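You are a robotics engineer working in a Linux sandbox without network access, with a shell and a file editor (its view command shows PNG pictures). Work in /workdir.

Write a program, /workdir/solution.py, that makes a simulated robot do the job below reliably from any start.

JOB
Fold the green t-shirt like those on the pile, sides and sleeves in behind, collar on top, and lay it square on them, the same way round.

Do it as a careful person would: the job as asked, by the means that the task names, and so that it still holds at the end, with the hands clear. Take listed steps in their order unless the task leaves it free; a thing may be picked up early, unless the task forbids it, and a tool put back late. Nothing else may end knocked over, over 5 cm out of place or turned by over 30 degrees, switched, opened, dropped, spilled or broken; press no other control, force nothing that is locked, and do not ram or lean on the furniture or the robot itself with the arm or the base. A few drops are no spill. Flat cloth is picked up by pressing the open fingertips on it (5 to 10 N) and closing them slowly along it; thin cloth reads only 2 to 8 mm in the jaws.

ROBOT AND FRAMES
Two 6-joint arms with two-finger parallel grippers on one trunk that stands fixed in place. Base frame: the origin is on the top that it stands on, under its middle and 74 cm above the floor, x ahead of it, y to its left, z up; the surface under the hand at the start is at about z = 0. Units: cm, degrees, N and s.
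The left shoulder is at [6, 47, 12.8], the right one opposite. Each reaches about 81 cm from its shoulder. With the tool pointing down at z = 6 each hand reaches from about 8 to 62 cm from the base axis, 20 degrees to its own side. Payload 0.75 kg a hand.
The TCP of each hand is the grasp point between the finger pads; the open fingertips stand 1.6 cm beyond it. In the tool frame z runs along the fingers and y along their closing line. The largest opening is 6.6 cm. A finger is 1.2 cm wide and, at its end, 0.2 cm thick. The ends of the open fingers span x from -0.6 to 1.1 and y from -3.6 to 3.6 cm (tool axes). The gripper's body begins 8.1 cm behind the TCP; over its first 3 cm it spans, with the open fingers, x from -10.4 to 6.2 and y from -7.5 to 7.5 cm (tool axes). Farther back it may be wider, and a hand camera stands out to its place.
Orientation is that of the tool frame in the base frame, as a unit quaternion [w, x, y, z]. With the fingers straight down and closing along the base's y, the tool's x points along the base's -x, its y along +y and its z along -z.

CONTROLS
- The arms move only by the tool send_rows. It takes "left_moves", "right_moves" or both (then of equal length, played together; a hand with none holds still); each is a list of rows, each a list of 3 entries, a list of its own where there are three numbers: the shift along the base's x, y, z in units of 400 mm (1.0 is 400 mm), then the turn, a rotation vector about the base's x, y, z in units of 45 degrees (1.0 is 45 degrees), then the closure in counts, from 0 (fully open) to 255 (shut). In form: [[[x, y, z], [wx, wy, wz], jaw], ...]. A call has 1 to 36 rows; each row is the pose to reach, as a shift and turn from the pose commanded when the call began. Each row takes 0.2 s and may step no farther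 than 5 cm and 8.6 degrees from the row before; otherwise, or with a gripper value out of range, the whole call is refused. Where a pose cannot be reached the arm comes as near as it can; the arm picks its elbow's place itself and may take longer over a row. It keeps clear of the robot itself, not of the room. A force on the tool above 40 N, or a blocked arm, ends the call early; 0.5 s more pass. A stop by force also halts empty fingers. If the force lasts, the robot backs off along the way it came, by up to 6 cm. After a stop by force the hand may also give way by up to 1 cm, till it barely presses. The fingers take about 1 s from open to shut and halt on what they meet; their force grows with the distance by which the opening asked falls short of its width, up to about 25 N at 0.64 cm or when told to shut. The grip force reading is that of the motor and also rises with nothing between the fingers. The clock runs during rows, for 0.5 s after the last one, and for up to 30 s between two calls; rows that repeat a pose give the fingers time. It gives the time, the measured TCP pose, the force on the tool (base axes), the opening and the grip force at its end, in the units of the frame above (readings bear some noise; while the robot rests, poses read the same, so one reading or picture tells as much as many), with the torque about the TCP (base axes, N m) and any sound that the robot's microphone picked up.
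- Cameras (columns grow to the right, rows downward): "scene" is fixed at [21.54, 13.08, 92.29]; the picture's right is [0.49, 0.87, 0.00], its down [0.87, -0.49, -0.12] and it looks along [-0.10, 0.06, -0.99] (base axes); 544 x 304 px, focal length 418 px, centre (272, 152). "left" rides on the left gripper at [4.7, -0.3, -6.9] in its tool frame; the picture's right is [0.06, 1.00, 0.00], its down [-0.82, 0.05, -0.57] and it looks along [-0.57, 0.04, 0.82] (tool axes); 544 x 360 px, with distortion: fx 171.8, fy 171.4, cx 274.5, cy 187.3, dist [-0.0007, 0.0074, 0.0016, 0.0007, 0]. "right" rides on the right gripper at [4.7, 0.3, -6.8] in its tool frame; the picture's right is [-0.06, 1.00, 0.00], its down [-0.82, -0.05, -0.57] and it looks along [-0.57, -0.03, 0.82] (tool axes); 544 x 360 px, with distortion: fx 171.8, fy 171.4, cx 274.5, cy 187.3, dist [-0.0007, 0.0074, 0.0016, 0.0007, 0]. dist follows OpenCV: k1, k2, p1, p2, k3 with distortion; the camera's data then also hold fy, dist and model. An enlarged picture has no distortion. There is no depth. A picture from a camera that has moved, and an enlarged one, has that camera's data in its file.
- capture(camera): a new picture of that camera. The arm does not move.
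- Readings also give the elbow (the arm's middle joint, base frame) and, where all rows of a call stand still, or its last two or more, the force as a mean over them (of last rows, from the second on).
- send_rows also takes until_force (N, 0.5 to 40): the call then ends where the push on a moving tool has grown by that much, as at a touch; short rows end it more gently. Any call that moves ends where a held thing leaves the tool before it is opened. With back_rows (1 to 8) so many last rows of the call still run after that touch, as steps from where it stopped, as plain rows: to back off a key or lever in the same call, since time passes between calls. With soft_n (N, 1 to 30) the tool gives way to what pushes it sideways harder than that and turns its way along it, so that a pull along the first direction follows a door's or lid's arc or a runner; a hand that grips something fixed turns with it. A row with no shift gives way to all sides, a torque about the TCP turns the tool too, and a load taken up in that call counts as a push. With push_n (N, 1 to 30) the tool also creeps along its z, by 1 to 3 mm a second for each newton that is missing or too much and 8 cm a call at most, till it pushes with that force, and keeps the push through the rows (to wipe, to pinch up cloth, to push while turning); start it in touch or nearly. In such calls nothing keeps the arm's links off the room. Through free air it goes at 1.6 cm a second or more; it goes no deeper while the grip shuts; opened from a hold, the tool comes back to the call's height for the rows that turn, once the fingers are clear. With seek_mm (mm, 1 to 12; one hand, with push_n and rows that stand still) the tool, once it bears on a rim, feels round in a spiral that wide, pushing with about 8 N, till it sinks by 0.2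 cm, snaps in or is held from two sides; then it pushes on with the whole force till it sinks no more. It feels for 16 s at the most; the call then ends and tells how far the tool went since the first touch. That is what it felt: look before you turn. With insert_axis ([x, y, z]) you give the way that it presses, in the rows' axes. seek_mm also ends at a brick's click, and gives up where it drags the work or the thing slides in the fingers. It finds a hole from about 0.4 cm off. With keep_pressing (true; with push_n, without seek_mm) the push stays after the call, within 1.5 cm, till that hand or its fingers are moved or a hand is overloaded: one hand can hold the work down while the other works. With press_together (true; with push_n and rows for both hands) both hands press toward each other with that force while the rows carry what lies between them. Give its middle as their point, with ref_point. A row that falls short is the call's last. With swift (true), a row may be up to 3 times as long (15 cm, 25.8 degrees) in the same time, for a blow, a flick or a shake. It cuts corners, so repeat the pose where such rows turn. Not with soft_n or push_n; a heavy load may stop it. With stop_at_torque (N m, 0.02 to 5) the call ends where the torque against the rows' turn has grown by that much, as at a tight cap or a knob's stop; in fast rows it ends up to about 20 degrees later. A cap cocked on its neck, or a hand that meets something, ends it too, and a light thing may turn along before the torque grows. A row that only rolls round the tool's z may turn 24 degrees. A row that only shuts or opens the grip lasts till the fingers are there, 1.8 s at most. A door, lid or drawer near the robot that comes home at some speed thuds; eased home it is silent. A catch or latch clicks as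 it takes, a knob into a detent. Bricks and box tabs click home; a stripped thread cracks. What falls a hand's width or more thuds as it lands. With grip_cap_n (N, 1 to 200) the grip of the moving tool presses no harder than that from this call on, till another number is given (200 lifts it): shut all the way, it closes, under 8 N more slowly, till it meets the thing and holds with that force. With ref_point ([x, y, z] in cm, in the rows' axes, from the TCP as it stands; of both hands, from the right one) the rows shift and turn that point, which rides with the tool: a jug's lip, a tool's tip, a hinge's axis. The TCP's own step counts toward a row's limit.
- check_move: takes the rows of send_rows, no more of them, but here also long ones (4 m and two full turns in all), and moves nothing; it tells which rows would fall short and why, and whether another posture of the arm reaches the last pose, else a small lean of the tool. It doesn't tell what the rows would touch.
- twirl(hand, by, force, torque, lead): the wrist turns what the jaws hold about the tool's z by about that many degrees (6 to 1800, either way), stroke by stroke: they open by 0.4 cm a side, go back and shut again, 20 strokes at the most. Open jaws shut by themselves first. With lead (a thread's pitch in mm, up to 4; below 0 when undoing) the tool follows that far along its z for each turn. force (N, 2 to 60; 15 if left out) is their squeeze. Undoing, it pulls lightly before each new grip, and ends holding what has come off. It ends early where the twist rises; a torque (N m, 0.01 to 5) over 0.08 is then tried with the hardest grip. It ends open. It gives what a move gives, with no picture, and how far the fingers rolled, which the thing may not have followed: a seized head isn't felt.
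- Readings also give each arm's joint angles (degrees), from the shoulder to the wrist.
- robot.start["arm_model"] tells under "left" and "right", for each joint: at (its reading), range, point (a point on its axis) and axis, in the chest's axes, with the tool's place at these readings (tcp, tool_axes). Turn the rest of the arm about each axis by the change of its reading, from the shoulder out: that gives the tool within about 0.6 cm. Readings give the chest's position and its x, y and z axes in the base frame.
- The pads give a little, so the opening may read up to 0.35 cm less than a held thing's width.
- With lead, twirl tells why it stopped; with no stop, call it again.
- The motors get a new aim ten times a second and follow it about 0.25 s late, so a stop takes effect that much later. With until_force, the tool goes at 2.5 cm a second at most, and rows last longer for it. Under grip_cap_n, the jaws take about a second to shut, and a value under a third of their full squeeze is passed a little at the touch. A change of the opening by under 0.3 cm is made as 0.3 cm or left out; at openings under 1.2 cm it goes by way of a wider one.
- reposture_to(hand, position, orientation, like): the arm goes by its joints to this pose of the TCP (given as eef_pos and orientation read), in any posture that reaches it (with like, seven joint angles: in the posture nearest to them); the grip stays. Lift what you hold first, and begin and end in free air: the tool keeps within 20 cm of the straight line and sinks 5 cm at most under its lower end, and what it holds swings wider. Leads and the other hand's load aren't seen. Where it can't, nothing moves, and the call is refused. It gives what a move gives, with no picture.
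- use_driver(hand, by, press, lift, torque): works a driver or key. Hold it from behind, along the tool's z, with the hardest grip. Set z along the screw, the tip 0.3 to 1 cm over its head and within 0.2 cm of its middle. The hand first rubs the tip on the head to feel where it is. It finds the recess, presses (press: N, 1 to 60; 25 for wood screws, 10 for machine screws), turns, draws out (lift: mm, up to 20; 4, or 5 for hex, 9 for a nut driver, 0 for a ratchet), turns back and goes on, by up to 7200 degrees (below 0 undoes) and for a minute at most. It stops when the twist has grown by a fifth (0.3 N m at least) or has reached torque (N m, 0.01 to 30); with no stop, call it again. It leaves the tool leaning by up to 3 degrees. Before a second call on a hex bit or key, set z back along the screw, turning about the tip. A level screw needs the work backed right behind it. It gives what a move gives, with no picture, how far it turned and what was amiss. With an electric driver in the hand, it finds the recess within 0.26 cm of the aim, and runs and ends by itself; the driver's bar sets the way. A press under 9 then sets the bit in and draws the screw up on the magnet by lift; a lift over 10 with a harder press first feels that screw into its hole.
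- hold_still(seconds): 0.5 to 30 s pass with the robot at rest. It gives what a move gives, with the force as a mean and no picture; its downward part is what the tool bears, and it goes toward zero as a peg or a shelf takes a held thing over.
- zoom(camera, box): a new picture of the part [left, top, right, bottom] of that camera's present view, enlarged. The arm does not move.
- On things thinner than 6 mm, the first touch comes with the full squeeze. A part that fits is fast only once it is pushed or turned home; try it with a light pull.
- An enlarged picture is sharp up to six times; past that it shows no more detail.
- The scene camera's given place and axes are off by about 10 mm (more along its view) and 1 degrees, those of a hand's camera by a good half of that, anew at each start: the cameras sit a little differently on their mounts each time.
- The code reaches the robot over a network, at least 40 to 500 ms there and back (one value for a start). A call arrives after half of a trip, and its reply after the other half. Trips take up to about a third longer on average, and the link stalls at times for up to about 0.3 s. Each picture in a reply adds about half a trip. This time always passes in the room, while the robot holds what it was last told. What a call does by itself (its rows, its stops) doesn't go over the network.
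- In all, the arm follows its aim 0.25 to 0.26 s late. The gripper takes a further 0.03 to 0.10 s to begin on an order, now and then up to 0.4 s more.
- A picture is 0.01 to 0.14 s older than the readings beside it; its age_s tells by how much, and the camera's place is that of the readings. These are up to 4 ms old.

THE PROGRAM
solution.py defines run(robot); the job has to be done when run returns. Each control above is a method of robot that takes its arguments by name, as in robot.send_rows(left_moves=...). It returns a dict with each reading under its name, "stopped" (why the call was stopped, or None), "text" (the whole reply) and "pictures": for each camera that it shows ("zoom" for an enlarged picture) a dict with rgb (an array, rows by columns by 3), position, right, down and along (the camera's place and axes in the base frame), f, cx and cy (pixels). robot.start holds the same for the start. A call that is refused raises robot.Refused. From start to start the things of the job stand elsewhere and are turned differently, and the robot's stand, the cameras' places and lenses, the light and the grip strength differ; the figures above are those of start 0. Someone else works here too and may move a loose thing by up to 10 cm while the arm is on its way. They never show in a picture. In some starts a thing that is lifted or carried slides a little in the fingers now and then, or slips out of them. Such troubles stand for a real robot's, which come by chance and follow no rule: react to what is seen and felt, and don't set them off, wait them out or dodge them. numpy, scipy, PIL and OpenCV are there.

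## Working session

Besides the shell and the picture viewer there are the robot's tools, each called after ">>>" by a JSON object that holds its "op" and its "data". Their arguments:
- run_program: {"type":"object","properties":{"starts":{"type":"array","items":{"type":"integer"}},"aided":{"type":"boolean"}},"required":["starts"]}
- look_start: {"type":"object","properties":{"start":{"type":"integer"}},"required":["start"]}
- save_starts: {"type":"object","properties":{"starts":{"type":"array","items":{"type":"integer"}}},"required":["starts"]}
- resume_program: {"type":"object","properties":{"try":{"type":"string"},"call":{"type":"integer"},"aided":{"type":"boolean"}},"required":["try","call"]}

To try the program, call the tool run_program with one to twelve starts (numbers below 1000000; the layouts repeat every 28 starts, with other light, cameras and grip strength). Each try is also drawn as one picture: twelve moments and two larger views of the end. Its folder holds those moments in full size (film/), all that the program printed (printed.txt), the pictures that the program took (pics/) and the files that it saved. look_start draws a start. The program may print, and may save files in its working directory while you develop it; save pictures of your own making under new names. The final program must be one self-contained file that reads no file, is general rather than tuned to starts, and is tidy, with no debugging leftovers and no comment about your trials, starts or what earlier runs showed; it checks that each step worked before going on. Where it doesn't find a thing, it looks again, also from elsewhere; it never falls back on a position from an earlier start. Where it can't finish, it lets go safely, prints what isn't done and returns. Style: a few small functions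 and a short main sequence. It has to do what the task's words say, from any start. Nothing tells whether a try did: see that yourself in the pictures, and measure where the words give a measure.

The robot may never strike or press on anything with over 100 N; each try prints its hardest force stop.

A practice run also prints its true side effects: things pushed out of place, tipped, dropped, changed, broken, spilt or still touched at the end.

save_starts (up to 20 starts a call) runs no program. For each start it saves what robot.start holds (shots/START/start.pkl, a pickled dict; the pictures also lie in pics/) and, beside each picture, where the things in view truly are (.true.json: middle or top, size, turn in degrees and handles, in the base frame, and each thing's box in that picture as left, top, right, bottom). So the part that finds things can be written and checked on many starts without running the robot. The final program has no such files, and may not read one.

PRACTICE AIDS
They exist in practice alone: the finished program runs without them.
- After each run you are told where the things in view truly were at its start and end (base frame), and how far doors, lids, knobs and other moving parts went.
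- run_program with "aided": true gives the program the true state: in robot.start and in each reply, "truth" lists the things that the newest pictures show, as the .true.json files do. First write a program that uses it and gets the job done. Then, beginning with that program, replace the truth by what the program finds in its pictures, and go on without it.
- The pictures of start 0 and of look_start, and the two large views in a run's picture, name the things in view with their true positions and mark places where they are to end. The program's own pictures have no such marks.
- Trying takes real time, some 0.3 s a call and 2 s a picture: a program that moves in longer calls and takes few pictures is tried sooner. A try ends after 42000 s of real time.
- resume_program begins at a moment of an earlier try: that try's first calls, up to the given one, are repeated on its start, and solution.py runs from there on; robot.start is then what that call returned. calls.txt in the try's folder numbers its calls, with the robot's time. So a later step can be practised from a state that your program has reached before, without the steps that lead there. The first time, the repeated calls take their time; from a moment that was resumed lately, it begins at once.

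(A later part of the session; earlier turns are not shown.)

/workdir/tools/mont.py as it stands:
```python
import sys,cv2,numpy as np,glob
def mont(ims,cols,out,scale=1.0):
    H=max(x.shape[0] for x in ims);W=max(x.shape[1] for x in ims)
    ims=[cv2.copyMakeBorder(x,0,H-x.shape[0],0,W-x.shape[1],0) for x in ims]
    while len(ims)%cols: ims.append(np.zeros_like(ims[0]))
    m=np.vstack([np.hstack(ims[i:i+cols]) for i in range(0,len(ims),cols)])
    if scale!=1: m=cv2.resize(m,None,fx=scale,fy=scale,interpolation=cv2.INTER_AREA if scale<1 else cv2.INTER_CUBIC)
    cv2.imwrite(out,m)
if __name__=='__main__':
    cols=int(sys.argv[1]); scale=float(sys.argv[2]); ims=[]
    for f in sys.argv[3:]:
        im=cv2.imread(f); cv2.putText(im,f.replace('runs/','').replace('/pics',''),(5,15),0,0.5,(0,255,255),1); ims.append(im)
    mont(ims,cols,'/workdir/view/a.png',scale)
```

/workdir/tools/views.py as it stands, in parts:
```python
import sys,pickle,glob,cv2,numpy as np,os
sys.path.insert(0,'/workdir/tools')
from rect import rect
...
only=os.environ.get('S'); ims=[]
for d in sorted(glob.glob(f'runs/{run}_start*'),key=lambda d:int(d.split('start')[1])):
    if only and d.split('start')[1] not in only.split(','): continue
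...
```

View /workdir/view/a.png

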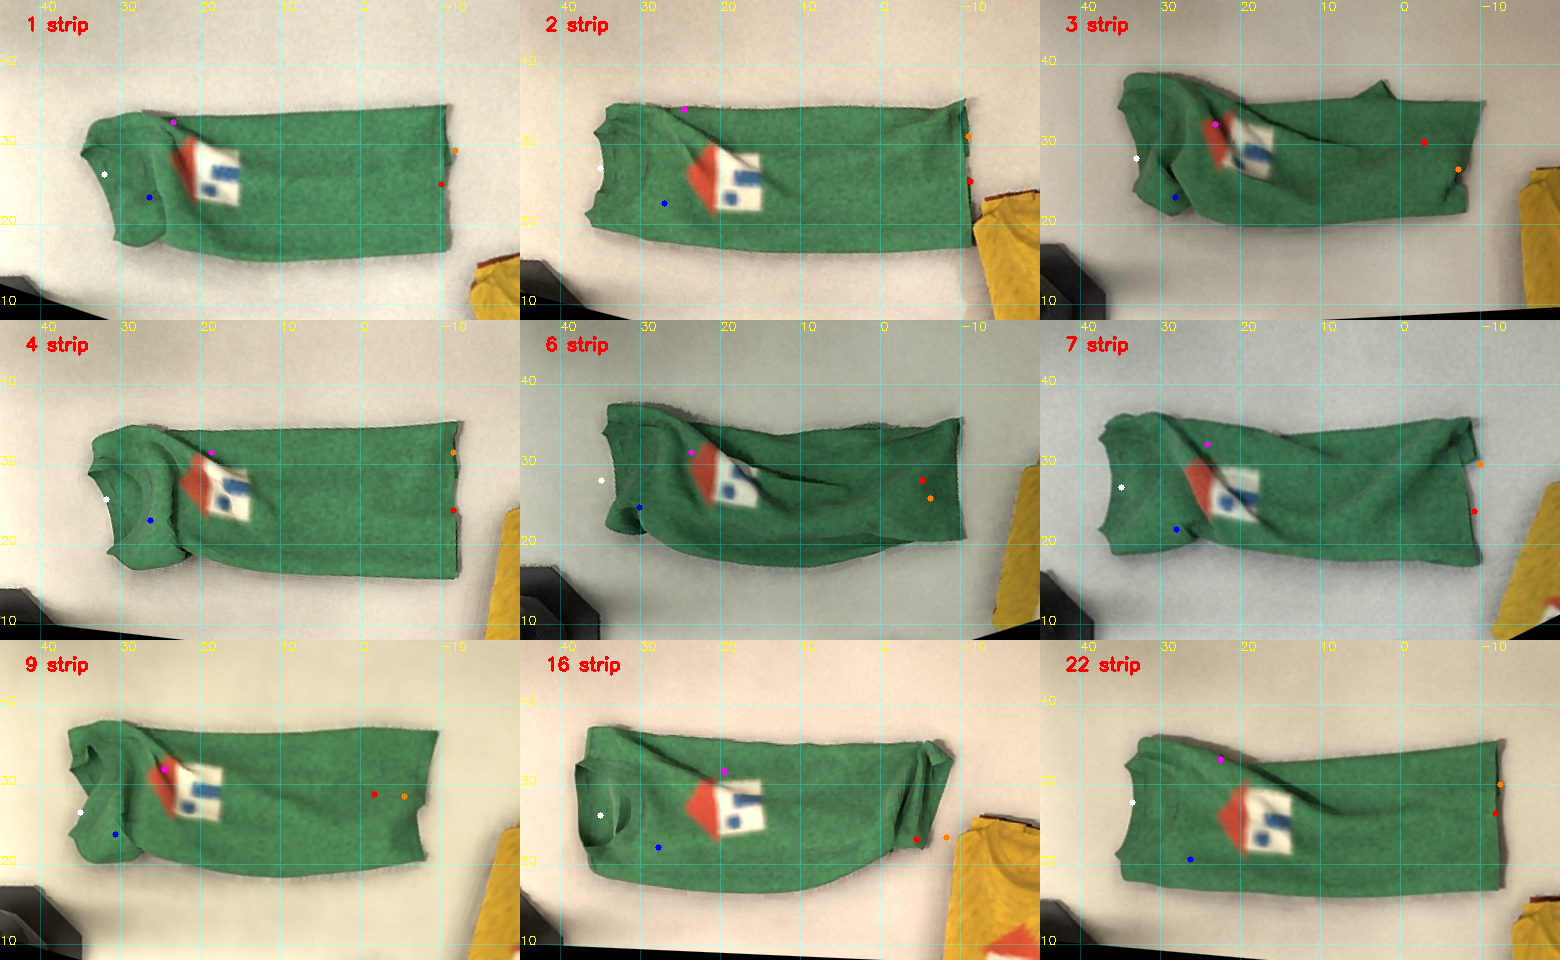

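View /workdir/view/b.png

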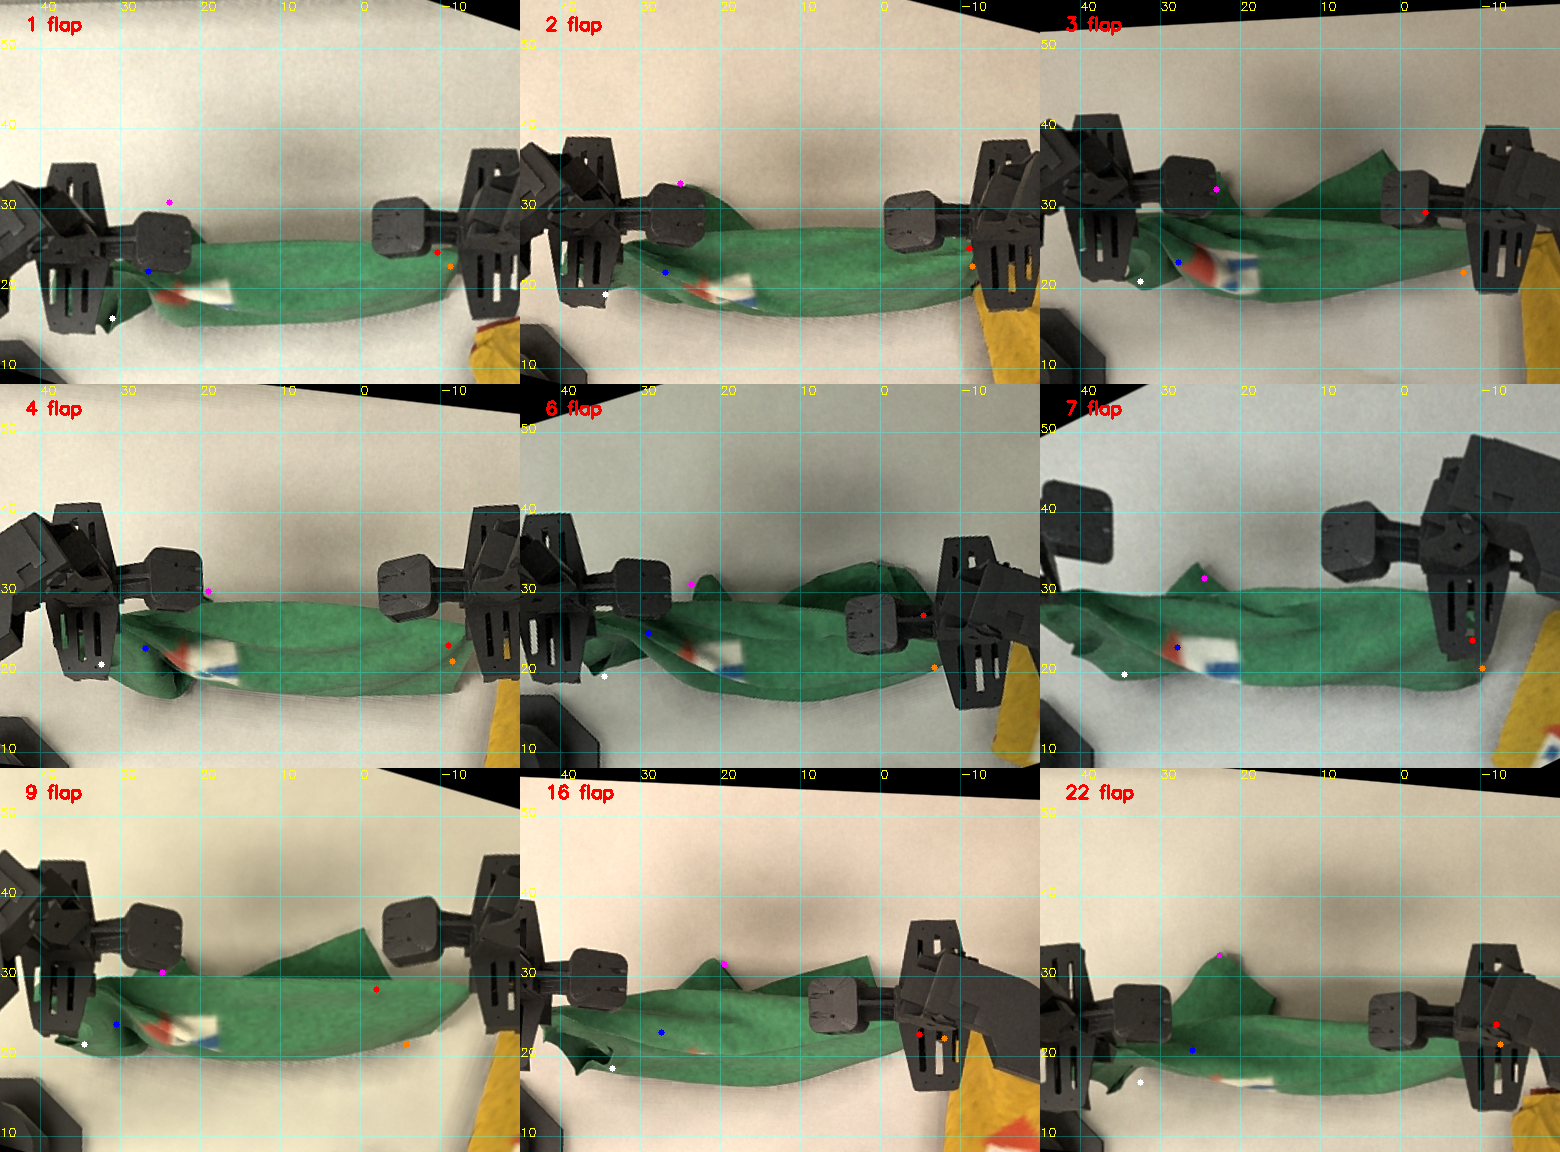

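View /workdir/runs/009_start2/film.png

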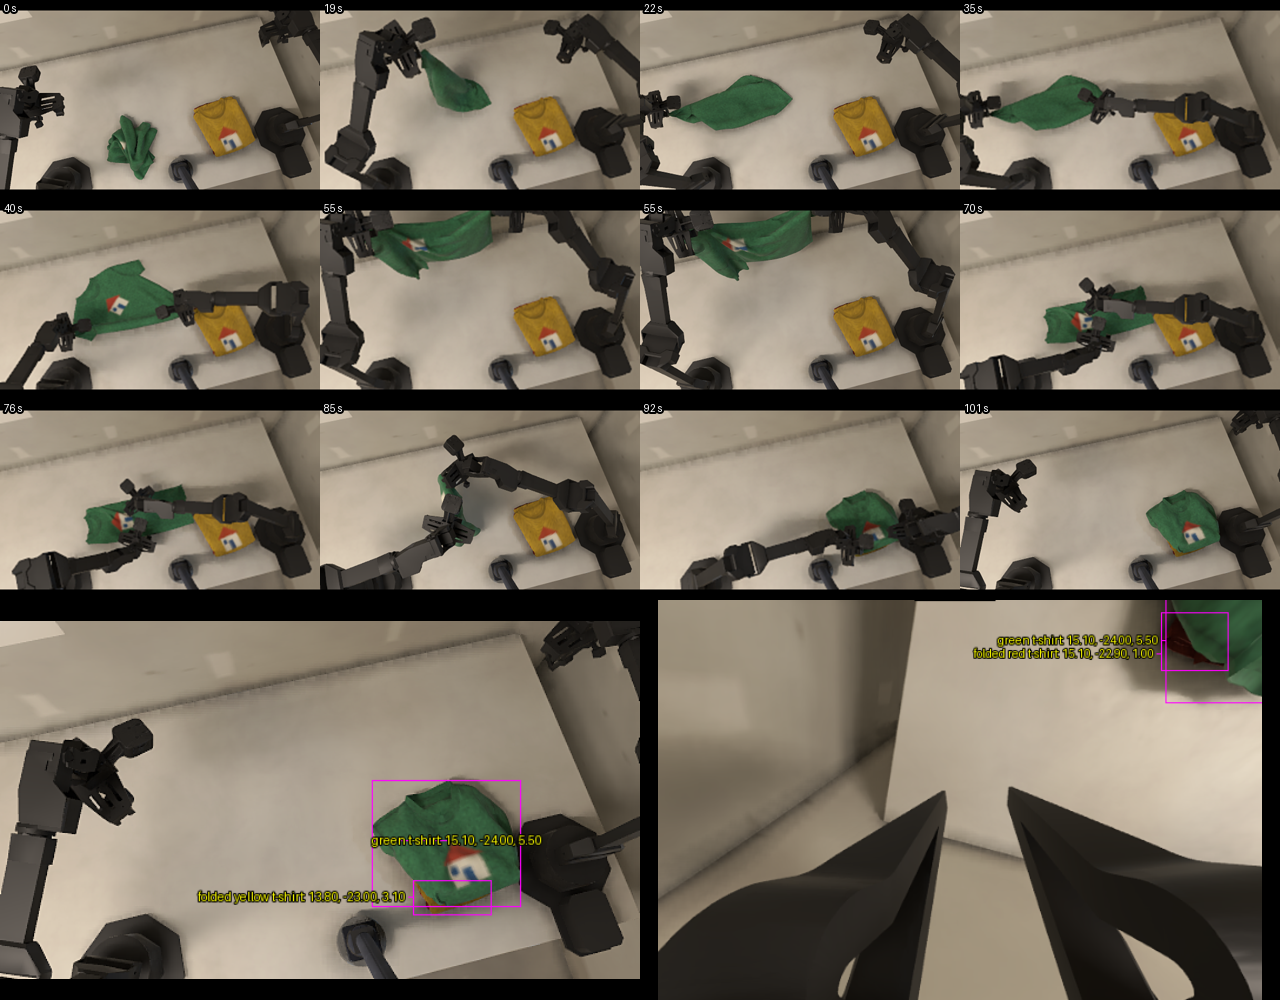

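```bash
cd /workdir; ls runs/009_start2 runs/009_start2/film runs/009_start2/pics; cat runs/009_start2/log.txt | cut -c1-330 | grep -v "^#.*cap\|zoom" | sed -n 1,200p | awk '!/own=/ || /top=/' | cut -c1-300 | tail -90
```

```text
runs/009_start2:
002_heap_hover_left.pkl
007_line_scene.pkl
009_hem_hover_right.pkl
016_diag_scene.pkl
018_shoulder_hover_left.pkl
022_sidehang_scene.pkl
024_flap_scene.pkl
026_stripheld_scene.pkl
030_strip_scene.pkl
032_cross_hover_left.pkl
033_cross_hover_right.pkl
038_hanging_scene.pkl
039_hanging_left.pkl
040_hanging_right.pkl
042_placed_scene.pkl
048_end_scene.pkl
calls.txt
film
film.png
log.txt
pics
printed.txt
solution.py

runs/009_start2/film:
00_0s.png
01_19s.png
02_22s.png
03_35s.png
04_40s.png
05_55s.png
06_55s.png
07_70s.png
08_76s.png
09_85s.png
10_92s.png
11_101s.png

runs/009_start2/pics:
000_left.json
000_left.png
000_right.json
000_right.png
000_scene.json
000_scene.png
002_left.json
002_left.png
009_scene.json
009_scene.png
011_right.json
011_right.png
021_zoom.json
021_zoom.png
024_left.json
024_left.png
029_scene.json
029_scene.png
031_zoom.json
031_zoom.png
034_zoom.json
034_zoom.png
038_zoom.json
038_zoom.png
041_left.json
041_left.png
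042_right.json
042_right.png
049_scene.json
049_scene.png
050_left.json
050_left.png
051_right.json
051_right.png
054_zoom.json
054_zoom.png
061_zoom.json
061_zoom.png
      own=[[17.5, 12.2, 0.6], [12.8, 14.8, 0.2], [18.5, 18.7, 0.1], [0.9, 16.6, 1.6]] neck=[11.3, 21.7, 0.2] open=0.19 top=8.0
GRASP heap {'left': (0.42, np.float64(0.12))}
#5 left+right rows=36  t=18.6 real=369/716 | l cmd=[36.5, 19.0, 44.0] err=[0.62, -0.53, -1.16] rot=[1.1, 1.6, 0.2] F=[3.6, -3.0, 1.9] w=0.4 | r cmd=[36.0, -34.0, 22.0] err=[0.0, -0.2, -0.27] rot=[0.1, 0.3, -0.3] F=[-0.6, -1.1, -2.5] w=6.6
      own=[[37.8, 13.8, 4.6], [29.3, -2.9, 0.2], [37.8, 12.4, 0.1], [36.8, 19.6, 42.2]] neck=[37.4, 17.1, 17.5] open=0.2 top=43.4
#6 left+right rows=13  t=21.8 real=117/833 | l cmd=[38.0, 58.0, 5.0] err=[0.01, 0.18, -0.04] rot=[-0.1, 0.4, 0.2] F=[0.8, 1.0, 1.4] w=0.4 | r cmd=[36.0, -34.0, 22.0] err=[0.02, -0.17, -0.23] rot=[0.2, 0.2, -0.3] F=[-0.3, -0.2, -1.0] w=6.6
      own=[[35.5, 28.0, 1.0], [33.1, 4.9, 0.2], [40.0, 17.4, 0.1], [38.2, 59.9, 4.5]] neck=[36.8, 38.7, 0.1] open=0.44 top=5.1
      own=[[35.5, 28.0, 1.0], [33.1, 4.9, 0.2], [40.0, 17.5, 0.1], [38.2, 59.9, 4.4]] neck=[36.8, 38.8, 0.1] open=0.44 top=5.0
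edge hem right [29.3 10.8  0. ] yaw 47 lean 18
#8 right rows=11  t=25.3 real=124/961 | r cmd=[29.7, 11.2, 4.3] err=[-0.49, 0.11, 0.14] rot=[-0.1, -0.5, 0.7] F=[0.2, 1.6, 1.5] w=4.33
      own=[[35.5, 28.0, 1.0], [33.1, 4.9, 0.2], [40.0, 17.5, 0.1], [38.1, 59.9, 4.4]] neck=[36.8, 38.8, 0.1] open=0.44 top=5.1
      own=[[35.5, 28.0, 1.0], [33.1, 4.9, 0.2], [40.0, 17.5, 0.1], [38.1, 59.9, 4.4]] neck=[36.8, 38.8, 0.1] open=0.44 top=5.1
#10 right rows=7 {'until_force': 6} t=26.7 real=47/1014 | r cmd=[29.7, 11.2, 0.6] err=[-0.18, -0.18, 2.85] rot=[-1.0, -0.1, 0.3] F=[-1.4, -2.7, -1.3] w=4.33
    !! stopped in row 2 (right hand): the force on the tool changed by as much as was asked; the commanded pose now lies on the row's line, as far along as the tool got
      own=[[35.5, 28.0, 1.0], [33.1, 4.9, 0.2], [40.0, 17.5, 0.1], [38.1, 59.9, 4.3]] neck=[36.8, 38.8, 0.1] open=0.44 top=5.1
#11 right rows=6 {'until_force': 6} t=28.7 real=75/1089 | r cmd=[29.7, 11.2, 0.6] err=[-0.14, 0.32, 1.71] rot=[0.9, -0.7, 0.9] F=[2.0, 7.2, 3.7] w=4.31
    !! stopped in row 6 (right hand): the force on the tool changed by as much as was asked; the commanded pose now lies on the row's line, as far along as the tool got
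      own=[[35.6, 28.1, 1.0], [32.8, 5.3, 0.2], [40.0, 17.5, 0.1], [38.1, 59.9, 4.3]] neck=[36.8, 38.8, 0.1] open=0.43 top=5.1
#12 right rows=2  t=34.6 real=214/1303 | r cmd=[29.6, 11.5, 2.1] err=[0.33, -0.36, 0.32] rot=[-0.3, 0.3, -1.0] F=[1.2, -0.5, 1.7] w=0.37
      own=[[35.5, 27.9, 0.9], [31.4, 5.9, 0.2], [40.0, 17.5, 0.1], [38.1, 59.9, 4.3]] neck=[36.8, 38.8, 0.1] open=0.42 top=5.1
GRASP hem {'right': (0.37, np.float64(0.53))}
#13 left+right rows=25  t=40.3 real=197/1499 | l cmd=[24.5, 41.0, 4.0] err=[0.13, -0.09, 0.49] rot=[0.3, -0.6, 0.2] F=[0.1, 0.6, 1.9] w=0.37 | r cmd=[22.5, -7.0, 6.0] err=[-0.2, 0.27, -0.07] rot=[-0.6, 1.1, 0.5] F=[1.8, 4.9, -1.9] w=0.35
      own=[[38.4, 7.9, 0.1], [24.7, -11.5, 0.2], [50.8, 8.1, 0.1], [24.6, 42.1, 4.1]] neck=[45.3, 33.2, 0.2] open=0.68 top=5.7
#14 left rows=1  t=41.9 real=62/1562 | l cmd=[24.6, 40.9, 4.5] err=[-0.19, 0.05, -0.24] rot=[0.1, 0.1, 0.0] F=[1.5, -0.2, 1.2] w=6.6
      own=[[38.3, 7.9, 0.1], [24.7, -11.5, 0.2], [50.8, 8.1, 0.1], [22.9, 42.5, 1.1]] neck=[45.3, 33.2, 0.2] open=0.7 top=5.7
#15 left rows=6  t=43.7 real=65/1627 | l cmd=[30.0, 54.0, 20.0] err=[-0.13, 0.06, -0.55] rot=[-0.2, 0.6, -0.2] F=[-2.4, -0.6, -1.2] w=6.6
      own=[[38.3, 7.9, 0.1], [24.7, -11.5, 0.2], [50.8, 8.1, 0.1], [22.9, 42.5, 1.1]] neck=[45.3, 33.2, 0.2] open=0.7 top=5.7
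      own=[[38.3, 7.9, 0.1], [24.7, -11.5, 0.2], [50.8, 8.1, 0.1], [22.9, 42.5, 1.1]] neck=[45.3, 33.2, 0.2] open=0.7 top=5.7
neck to sleeve 25.69552490220817
edge shoulder left [48.  22.9  0. ] yaw -154 lean 0
#17 left rows=9  t=46.4 real=95/1725 | l cmd=[47.8, 22.8, 4.0] err=[0.22, 0.13, 0.59] rot=[-0.6, -0.0, -0.0] F=[1.4, -0.1, 1.2] w=4.42
      own=[[38.3, 7.9, 0.1], [24.7, -11.5, 0.2], [50.8, 8.1, 0.1], [22.9, 42.5, 1.1]] neck=[45.3, 33.2, 0.2] open=0.7 top=5.8
      own=[[38.3, 7.9, 0.1], [24.7, -11.5, 0.2], [50.8, 8.1, 0.1], [22.9, 42.5, 1.1]] neck=[45.3, 33.2, 0.2] open=0.7 top=5.8
#19 left rows=7 {'until_force': 6} t=48.9 real=83/1814 | l cmd=[47.8, 22.8, 0.3] err=[0.22, -0.08, 1.55] rot=[-0.1, -0.1, -0.1] F=[-1.0, 0.3, 1.9] w=4.42
    !! stopped in row 6 (left hand): the force on the tool changed by as much as was asked; the commanded pose now lies on the row's line, as far along as the tool got
      own=[[38.3, 7.9, 0.1], [24.7, -11.5, 0.2], [50.8, 8.1, 0.1], [22.9, 42.5, 1.1]] neck=[45.4, 33.2, 0.2] open=0.7 top=5.8
#20 left rows=2  t=50.9 real=71/1885 | l cmd=[48.0, 22.8, 1.6] err=[0.01, -0.02, 0.21] rot=[0.1, -0.1, 0.0] F=[-2.1, 1.9, 0.2] w=0.33
      own=[[38.3, 8.0, 0.2], [25.0, -11.7, 0.2], [50.7, 9.2, 0.1], [22.9, 42.5, 1.1]] neck=[46.7, 31.7, 0.2] open=0.68 top=5.8
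GRASP shoulder {'left': (0.33, np.float64(0.26))}
#21 left+right rows=17  t=54.9 real=145/2030 | l cmd=[47.0, 29.4, 45.0] err=[0.32, -0.14, -0.07] rot=[0.9, 0.4, 0.5] F=[-5.1, 1.9, -7.0] w=0.33 | r cmd=[47.0, -8.6, 45.0] err=[0.51, 0.78, -1.54] rot=[-1.0, 1.4, 0.4] F=[1.3, 2.0, -0.7] w=0.35
      own=[[50.7, -8.6, 17.7], [50.5, -9.2, 35.9], [49.2, 29.6, 27.6], [44.6, 25.3, 9.7]] neck=[46.9, 33.6, 35.8] open=0.18 top=44.9
      own=[[50.9, -8.6, 17.7], [50.5, -9.1, 35.9], [49.3, 29.6, 27.6], [44.1, 25.8, 9.7]] neck=[46.9, 33.6, 35.8] open=0.18 top=44.9
#23 left+right rows=12  t=58.1 real=104/2139 | l cmd=[21.0, 29.4, 21.0] err=[0.13, 0.01, 0.68] rot=[0.3, -0.8, -0.2] F=[2.4, -2.3, 1.0] w=0.33 | r cmd=[21.0, -8.6, 21.0] err=[-0.39, -0.45, 1.21] rot=[0.2, -1.4, 0.0] F=[2.2, 6.4, 1.6] w=0.35
      own=[[24.8, -11.2, 0.2], [22.4, -11.6, 14.2], [21.6, 26.9, 4.2], [33.1, 24.9, 1.5]] neck=[18.8, 34.1, 12.2] open=0.26 top=22.0
      own=[[24.9, -11.2, 0.2], [22.7, -11.5, 14.2], [21.9, 26.8, 4.3], [33.1, 24.9, 1.5]] neck=[19.2, 34.3, 12.2] open=0.26 top=22.0
FLAP 15.1 18.1
#25 left+right rows=13  t=61.5 real=115/2257 | l cmd=[35.6, 29.4, 3.0] err=[-0.73, 0.13, -0.29] rot=[0.1, 0.4, -0.0] F=[-3.8, 2.0, 1.0] w=0.33 | r cmd=[35.6, -8.6, 3.0] err=[-0.5, -0.63, 0.44] rot=[0.6, 0.2, -0.2] F=[-2.4, -3.5, 0.6] w=0.35
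      own=[[25.3, -11.3, 0.2], [31.0, -11.1, 0.2], [22.7, 26.9, 1.4], [34.3, 24.5, 0.7]] neck=[27.1, 34.8, 0.2] open=0.46 top=3.3
      own=[[25.3, -11.3, 0.2], [31.0, -11.1, 0.2], [22.7, 26.9, 1.4], [34.3, 24.5, 0.7]] neck=[27.1, 34.8, 0.2] open=0.46 top=3.3
#27 left+right rows=1  t=62.8 real=53/2316 | l cmd=[34.9, 29.5, 2.7] err=[0.12, 0.01, -0.02] rot=[0.0, -0.0, 0.2] F=[-4.5, 2.2, 0.5] w=3.04 | r cmd=[35.1, -9.2, 3.4] err=[0.12, 0.11, 0.01] rot=[0.4, -0.2, -0.0] F=[-3.0, -3.7, 0.0] w=3.06
      own=[[25.3, -11.3, 0.2], [31.0, -11.1, 0.2], [22.6, 27.0, 1.4], [34.3, 24.4, 0.8]] neck=[26.9, 34.9, 0.2] open=0.46 top=3.3
#28 left+right rows=3  t=64.0 real=32/2348 | l cmd=[35.0, 29.5, 10.7] err=[0.03, 0.04, -1.02] rot=[0.3, 0.8, -0.0] F=[-0.5, -0.1, -3.5] w=3.04 | r cmd=[35.2, -9.2, 11.4] err=[0.08, 0.15, -1.39] rot=[-1.2, 0.9, 0.0] F=[0.8, 0.9, -2.3] w=3.06
      own=[[25.3, -11.3, 0.2], [31.0, -11.1, 0.2], [22.6, 27.0, 1.4], [34.3, 24.4, 0.8]] neck=[26.9, 34.9, 0.2] open=0.46 top=3.3
#29 left+right rows=8  t=66.2 real=7/2355 | l cmd=[30.0, 52.0, 24.0] err=[0.47, -0.43, 0.6] rot=[-0.0, -0.6, -0.1] F=[0.0, -0.1, -2.8] w=3.04 | r cmd=[36.0, -40.0, 24.0] err=[0.35, 0.27, 1.17] rot=[-0.1, -0.6, 0.2] F=[0.2, -0.1, -2.7] w=3.06
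      own=[[25.3, -11.3, 0.2], [31.0, -11.1, 0.2], [22.6, 27.0, 1.4], [34.3, 24.4, 0.8]] neck=[26.9, 34.9, 0.2] open=0.46 top=3.3
      own=[[25.3, -11.3, 0.2], [31.0, -11.1, 0.2], [22.6, 27.0, 1.4], [34.3, 24.4, 0.8]] neck=[26.9, 34.9, 0.2] open=0.46 top=3.3
STRIP 17.0 37.185 [26.9 34.9  0. ]
edge cross left [18.9 12.2  0. ] yaw -30 lean 33
edge cross right [35.1 12.2  0. ] yaw 30 lean 33
#31 left+right rows=13  t=70.1 real=11/2367 | l cmd=[18.9, 12.2, 5.1] err=[-0.09, 0.28, 0.72] rot=[0.6, -1.1, 1.0] F=[-0.2, -0.4, 1.7] w=4.53 | r cmd=[35.1, 12.2, 5.1] err=[-0.32, -0.11, -0.03] rot=[-0.7, -1.5, -0.3] F=[0.0, 0.2, 1.7] w=4.36
      own=[[25.3, -11.3, 0.2], [31.0, -11.1, 0.2], [22.6, 27.0, 1.4], [34.3, 24.4, 0.8]] neck=[26.9, 34.9, 0.2] open=0.46 top=3.3
      own=[[25.3, -11.3, 0.2], [31.0, -11.1, 0.2], [22.6, 27.0, 1.4], [34.3, 24.4, 0.8]] neck=[26.9, 34.9, 0.2] open=0.46 top=3.3
      own=[[25.3, -11.3, 0.2], [31.0, -11.1, 0.2], [22.6, 27.0, 1.4], [34.3, 24.4, 0.8]] neck=[26.9, 34.9, 0.2] open=0.46 top=3.3
#34 left rows=8 {'until_force': 6} t=73.0 real=59/2429 | l cmd=[18.9, 12.2, 0.6] err=[0.03, -0.16, 1.67] rot=[0.2, -0.6, -0.7] F=[0.2, 0.1, 4.4] w=4.4
    !! stopped in row 7 (left hand): the force on the tool changed by as much as was asked; the commanded pose now lies on the row's line, as far along as the tool got
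      own=[[25.3, -11.3, 0.2], [31.0, -11.1, 0.2], [22.3, 26.7, 1.4], [34.2, 24.4, 0.9]] neck=[26.4, 34.7, 0.2] open=0.46 top=3.4
#35 right rows=8 {'until_force': 6} t=75.7 real=124/2553 | r cmd=[35.1, 12.2, 0.6] err=[0.03, 0.37, 1.94] rot=[1.4, -0.8, -0.0] F=[-1.9, -2.8, 1.6] w=4.36
    !! stopped in row 8 (right hand): the force on the tool changed by as much as was asked; the commanded pose now lies on the row's line, as far along as the tool got
      own=[[25.3, -11.3, 0.2], [31.1, -11.1, 0.2], [22.3, 26.7, 1.4], [34.3, 24.4, 0.8]] neck=[26.4, 34.7, 0.2] open=0.47 top=3.3
#36 left+right rows=2  t=81.5 real=260/2813 | l cmd=[19.0, 12.0, 2.1] err=[0.02, -0.06, 0.25] rot=[-0.1, 0.2, 0.1] F=[0.3, 0.3, 1.2] w=0.24 | r cmd=[35.2, 12.6, 2.4] err=[-0.14, 0.08, 0.17] rot=[0.1, 0.3, 0.1] F=[-0.9, -0.8, 1.7] w=0.18
      own=[[25.2, -11.3, 0.2], [31.1, -11.1, 0.2], [22.5, 25.7, 1.3], [34.5, 23.1, 0.8]] neck=[26.7, 33.7, 0.2] open=0.46 top=3.0
GRASP cross {'left': (0.24, np.float64(0.42)), 'right': (0.18, np.float64(0.61))}
#37 left+right rows=12  t=84.5 real=96/2908 | l cmd=[19.0, 12.3, 31.5] err=[0.04, -0.19, -0.8] rot=[0.9, 0.2, 0.1] F=[0.4, 0.2, -2.5] w=0.18 | r cmd=[35.0, 12.3, 31.5] err=[0.43, 0.63, -1.6] rot=[-1.8, 0.9, -0.3] F=[-0.2, 1.0, -2.4] w=0.18
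      own=[[17.3, 10.1, 4.4], [33.1, 13.2, 3.3], [39.8, 10.5, 8.3], [22.2, 13.1, 8.2]] neck=[24.6, 16.2, 3.9] open=0.15 top=29.3
      own=[[17.2, 10.1, 4.4], [33.0, 13.4, 3.4], [39.4, 10.5, 8.2], [21.9, 13.2, 8.2]] neck=[24.6, 15.6, 3.9] open=0.14 top=29.4
      own=[[17.3, 9.8, 4.4], [33.1, 13.7, 3.4], [39.5, 10.7, 8.2], [22.0, 13.0, 8.2]] neck=[24.6, 16.4, 4.0] open=0.15 top=29.4
      own=[[17.3, 9.8, 4.4], [33.3, 14.3, 3.4], [39.7, 10.9, 8.2], [22.0, 13.1, 8.2]] neck=[24.6, 17.3, 4.1] open=0.16 top=29.4
#41 left+right rows=33  t=92.2 real=217/3137 | l cmd=[3.0, -16.8, 7.3] err=[0.2, -0.03, 0.6] rot=[-0.1, 1.2, -0.3] F=[1.4, -1.3, 1.6] w=0.18 | r cmd=[5.7, -32.6, 7.3] err=[-0.18, -0.56, 3.19] rot=[1.3, -2.8, 0.1] F=[0.6, 0.5, 1.2] w=0.18
      own=[[20.4, -11.8, 4.4], [25.6, -29.9, 4.2], [18.0, -35.9, 2.1], [22.0, -15.3, 6.0]] neck=[27.5, -21.9, 3.9] open=0.34 top=9.4
      own=[[20.4, -11.8, 4.4], [25.6, -29.9, 4.2], [18.0, -35.9, 2.1], [22.0, -15.3, 6.0]] neck=[27.5, -21.9, 3.9] open=0.34 top=9.3
#43 left+right rows=1  t=93.6 real=45/3188 | l cmd=[3.2, -16.8, 7.9] err=[-0.09, 0.05, -0.23] rot=[0.1, 0.3, 0.3] F=[-0.6, -2.1, 1.3] w=2.97 | r cmd=[5.6, -33.1, 10.5] err=[-0.01, -0.03, -0.12] rot=[-0.2, -0.1, 0.1] F=[0.0, -0.7, 0.9] w=2.97
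      own=[[20.4, -11.8, 4.4], [25.7, -29.9, 4.2], [18.1, -36.0, 2.0], [22.1, -15.3, 5.7]] neck=[27.6, -22.0, 3.6] open=0.34 top=8.9
#44 left+right rows=3  t=94.9 real=43/3231 | l cmd=[4.7, -13.8, 14.4] err=[-0.19, -0.16, -1.43] rot=[1.0, 0.2, -0.3] F=[0.5, -7.3, -1.4] w=2.97 | r cmd=[5.3, -33.2, 18.4] err=[-0.01, -0.18, -0.55] rot=[-0.7, -0.3, -0.0] F=[0.5, 0.3, -2.5] w=2.97
      own=[[20.4, -11.8, 4.4], [25.7, -29.9, 4.2], [18.1, -36.0, 2.0], [22.1, -15.3, 5.7]] neck=[27.6, -22.0, 3.6] open=0.34 top=8.9
#45 left+right rows=3  t=96.2 real=41/3272 | l cmd=[14.5, -14.0, 21.0] err=[0.12, -0.01, 0.94] rot=[-0.8, 0.1, 0.3] F=[-2.0, 7.2, -2.3] w=2.97 | r cmd=[15.3, -33.4, 25.8] err=[-0.16, 0.2, 0.11] rot=[0.4, 0.3, -0.2] F=[-1.2, -1.1, -2.8] w=2.97
      own=[[20.4, -11.8, 4.4], [25.7, -29.9, 4.2], [18.1, -36.0, 2.0], [22.1, -15.3, 5.7]] neck=[27.6, -22.0, 3.6] open=0.34 top=8.9
#46 left+right rows=10  t=98.8 real=77/3349 | l cmd=[30.0, 14.0, 28.0] err=[0.48, -0.08, 0.01] rot=[0.5, 0.5, -0.3] F=[3.8, -5.2, 2.4] w=2.97 | r cmd=[36.0, -38.0, 26.0] err=[-0.13, 0.08, -0.28] rot=[0.4, 1.1, -0.4] F=[-3.1, -0.8, -2.6] w=2.97
      own=[[20.4, -11.8, 4.3], [25.7, -29.9, 4.2], [18.1, -36.0, 2.0], [22.1, -15.3, 5.7]] neck=[27.6, -22.0, 3.6] open=0.34 top=8.9
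#47 left+right rows=6  t=100.6 real=50/3399 | l cmd=[32.0, 36.0, 28.0] err=[-0.07, 0.15, 0.75] rot=[-0.4, -0.4, -0.0] F=[3.7, -1.8, 2.0] w=2.97 | r cmd=[42.0, -50.0, 24.0] err=[0.04, 0.15, 0.01] rot=[0.4, 0.3, 0.3] F=[-4.3, 0.1, -2.1] w=2.97
      own=[[20.4, -11.8, 4.3], [25.7, -29.9, 4.2], [18.1, -36.0, 2.0], [22.1, -15.3, 5.7]] neck=[27.6, -22.0, 3.6] open=0.34 top=8.9
      own=[[20.4, -11.8, 4.3], [25.7, -29.9, 4.2], [18.1, -36.0, 2.0], [22.1, -15.3, 5.7]] neck=[27.6, -22.0, 3.6] open=0.34 top=8.9
```

```bash
cd /workdir; cat > tools/raw.py <<'E'
import sys,pickle,glob,cv2,numpy as np,os
sys.path.insert(0,'/workdir/tools')
from mont import mont
# usage: [S=1,2] raw.py run names(with cam) cols scale
run,name,cols,s=sys.argv[1],sys.argv[2],int(sys.argv[3]),float(sys.argv[4])
only=os.environ.get('S'); ims=[]
for d in sorted(glob.glob(f'runs/{run}_start*'),key=lambda d:int(d.split('start')[1])):
    if only and d.split('start')[1] not in only.split(','): continue
    for nm in name.split(','):
      for f in sorted(glob.glob(f'{d}/*_{nm}.pkl')):
        D=pickle.load(open(f,'rb')); im=cv2.resize(np.ascontiguousarray(D['pic']['rgb'][...,::-1]),None,fx=s,fy=s,interpolation=cv2.INTER_AREA if s<1 else cv2.INTER_CUBIC)
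        im=cv2.convertScaleAbs(im,alpha=1.3); im=cv2.copyMakeBorder(im,0,max(0,int(360*s)-im.shape[0]),0,0,cv2.BORDER_CONSTANT)
        cv2.putText(im,d.split('start')[1]+' '+nm,(5,20),0,0.6,(0,0,255),2); ims.append(im)
mont(ims,cols,os.environ.get('O','view/a.png'))
E
S=1,2,4,7,16,22 python tools/raw.py 009 cross_hover_left,cross_hover_right 4 0.72; S=2,7 O=view/b.png python tools/raw.py 009 sidehang_scene,hanging_scene,hanging_left,hanging_right,placed_scene,end_scene 3 0.9; which gcc g++ cc clang tcc; python -c "import numba" 2>&1 | tail -1
```

```text
ModuleNotFoundError: No module named 'numba'which: no gcc in (/usr/local/sbin:/usr/local/bin:/usr/sbin:/usr/bin:/sbin:/bin)
which: no g++ in (/usr/local/sbin:/usr/local/bin:/usr/sbin:/usr/bin:/sbin:/bin)
which: no cc in (/usr/local/sbin:/usr/local/bin:/usr/sbin:/usr/bin:/sbin:/bin)
which: no clang in (/usr/local/sbin:/usr/local/bin:/usr/sbin:/usr/bin:/sbin:/bin)
which: no tcc in (/usr/local/sbin:/usr/local/bin:/usr/sbin:/usr/bin:/sbin:/bin)
```

View /workdir/view/a.png

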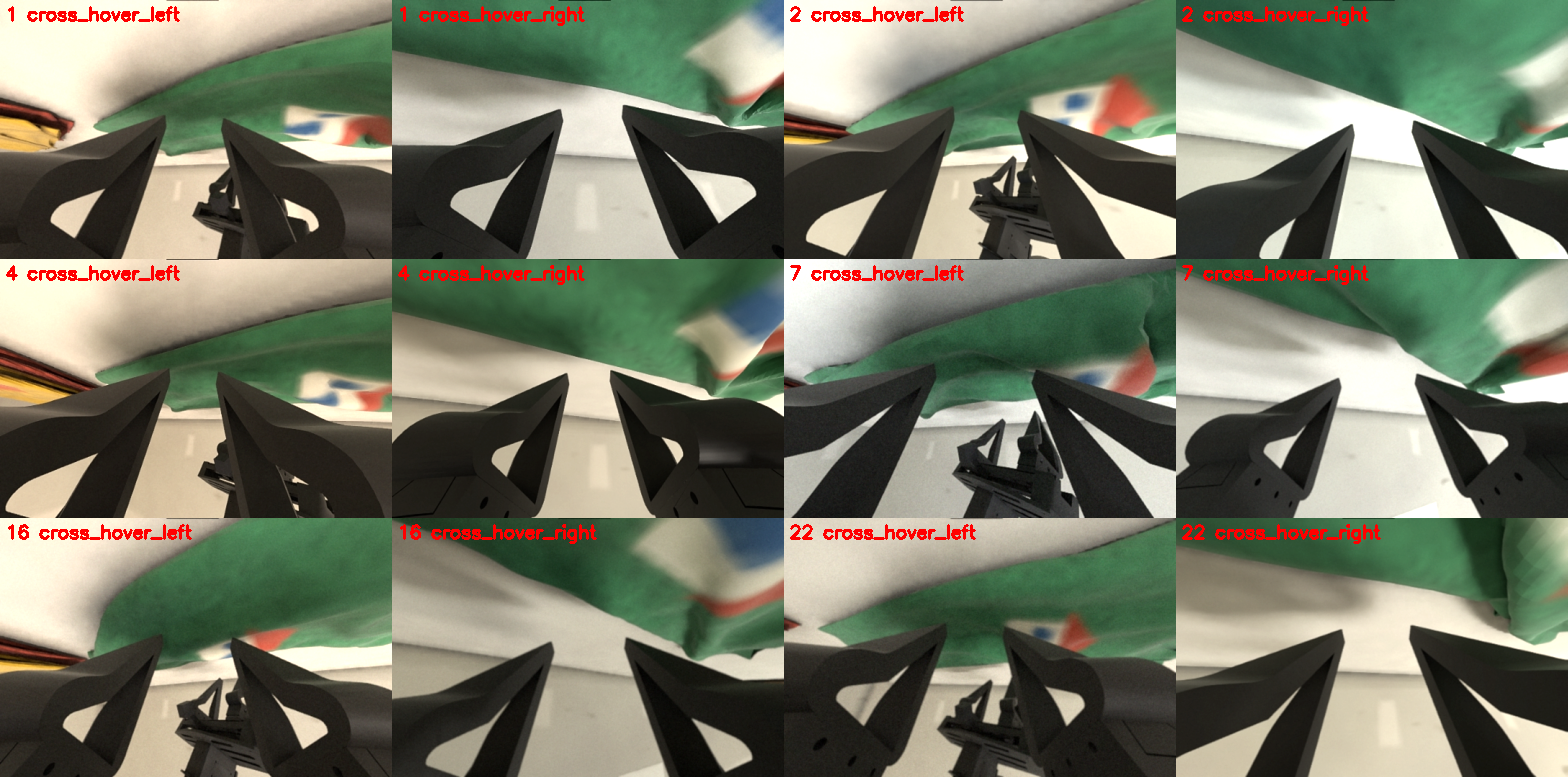

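View /workdir/view/b.png

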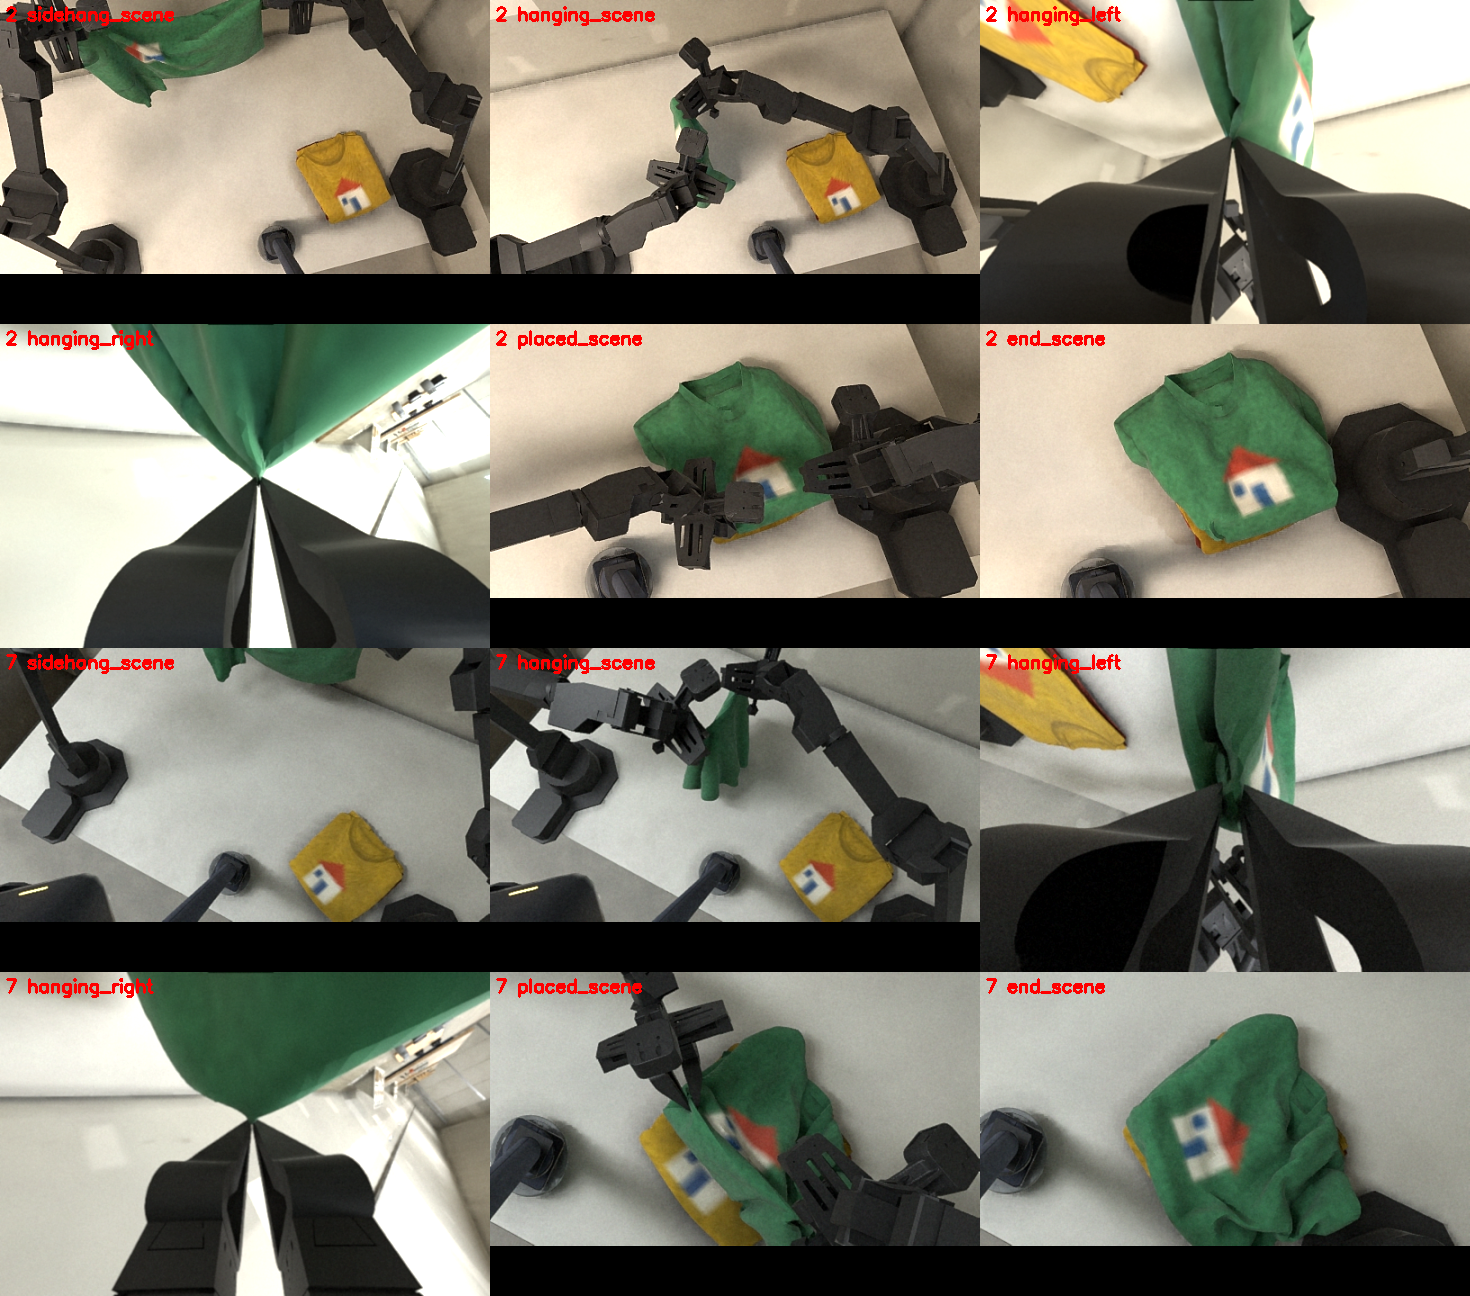

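```bash
cd /workdir; S=3,6,9,16 python tools/raw.py 009 flap_scene,strip_scene 2 1.4; O=view/b.png python tools/raw.py 009 hem_hover_right 4 0.72; for s in 1 2 3 4 7 14 19 22; do grep -E "^#.*rows=3[0-9]  t=(8|9|10)" runs/009_start$s/log.txt | cut -c1-260; done
```

```text
#43 left+right rows=34  t=94.9 real=220/2953 | l cmd=[-5.1, -19.4, 7.3] err=[0.23, 0.47, 0.28] rot=[0.5, 0.4, 0.0] F=[-0.6, -0.5, 1.4] w=4.39 | r cmd=[-1.4, -35.1, 7.3] err=[-0.13, -0.37, 3.07] rot=[1.0, -2.5, -0.0] F=[0.8, 0.2, 1.3] w=0.22
#41 left+right rows=33  t=92.2 real=217/3137 | l cmd=[3.0, -16.8, 7.3] err=[0.2, -0.03, 0.6] rot=[-0.1, 1.2, -0.3] F=[1.4, -1.3, 1.6] w=0.18 | r cmd=[5.7, -32.6, 7.3] err=[-0.18, -0.56, 3.19] rot=[1.3, -2.8, 0.1] F=[0.6, 0.5, 1.2] w=0.18
#43 left+right rows=36  t=99.9 real=225/3352 | l cmd=[6.2, -16.7, 8.8] err=[0.66, 0.06, 1.1] rot=[0.1, 1.7, 0.1] F=[0.5, -1.2, 1.5] w=0.32 | r cmd=[6.2, -33.5, 8.8] err=[-0.36, -0.67, 2.56] rot=[0.7, -2.2, 0.2] F=[0.7, -0.3, 1.7] w=6.56
#43 left+right rows=36  t=92.2 real=206/2911 | l cmd=[14.2, -17.5, 17.7] err=[-0.05, 0.04, 0.04] rot=[0.6, 0.7, -0.3] F=[0.1, 3.3, 0.5] w=3.4 | r cmd=[10.5, -32.6, 17.7] err=[0.24, -0.2, 2.63] rot=[-0.2, -2.3, 0.1] F=[0.6, 3.3, 2.9] w=0.24
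#41 left+right rows=36  t=82.6 real=184/2854 | l cmd=[26.7, -21.6, 23.0] err=[2.85, -1.63, 6.81] rot=[-23.8, -8.4, 0.8] F=[-2.6, 2.1, 0.6] w=0.49 | r cmd=[20.1, -35.8, 23.0] err=[4.17, -1.84, 10.28] rot=[-0.5, -2.6, 0.2] F=[2.4, 1.9, 1.1] w=0.11
#47 left+right rows=36  t=94.4 real=20/2811 | l cmd=[35.3, -13.8, 24.3] err=[0.4, -0.54, -2.52] rot=[2.6, 1.9, -0.2] F=[4.8, -7.7, 0.4] w=4.46 | r cmd=[27.2, -28.4, 24.3] err=[-0.29, -0.56, 3.44] rot=[-0.1, -2.8, -0.2] F=[1.7, 1.9, 1.8] w=4.44
#53 left+right rows=36  t=106.2 real=21/3280 | l cmd=[7.8, -11.8, 11.9] err=[-0.04, 0.24, -0.76] rot=[1.9, 1.2, -0.5] F=[1.4, -5.6, 0.4] w=5.43 | r cmd=[5.3, -27.8, 11.9] err=[-0.16, -0.72, 2.66] rot=[0.3, -2.3, 0.1] F=[0.4, 0.1, 2.0] w=5.47
```

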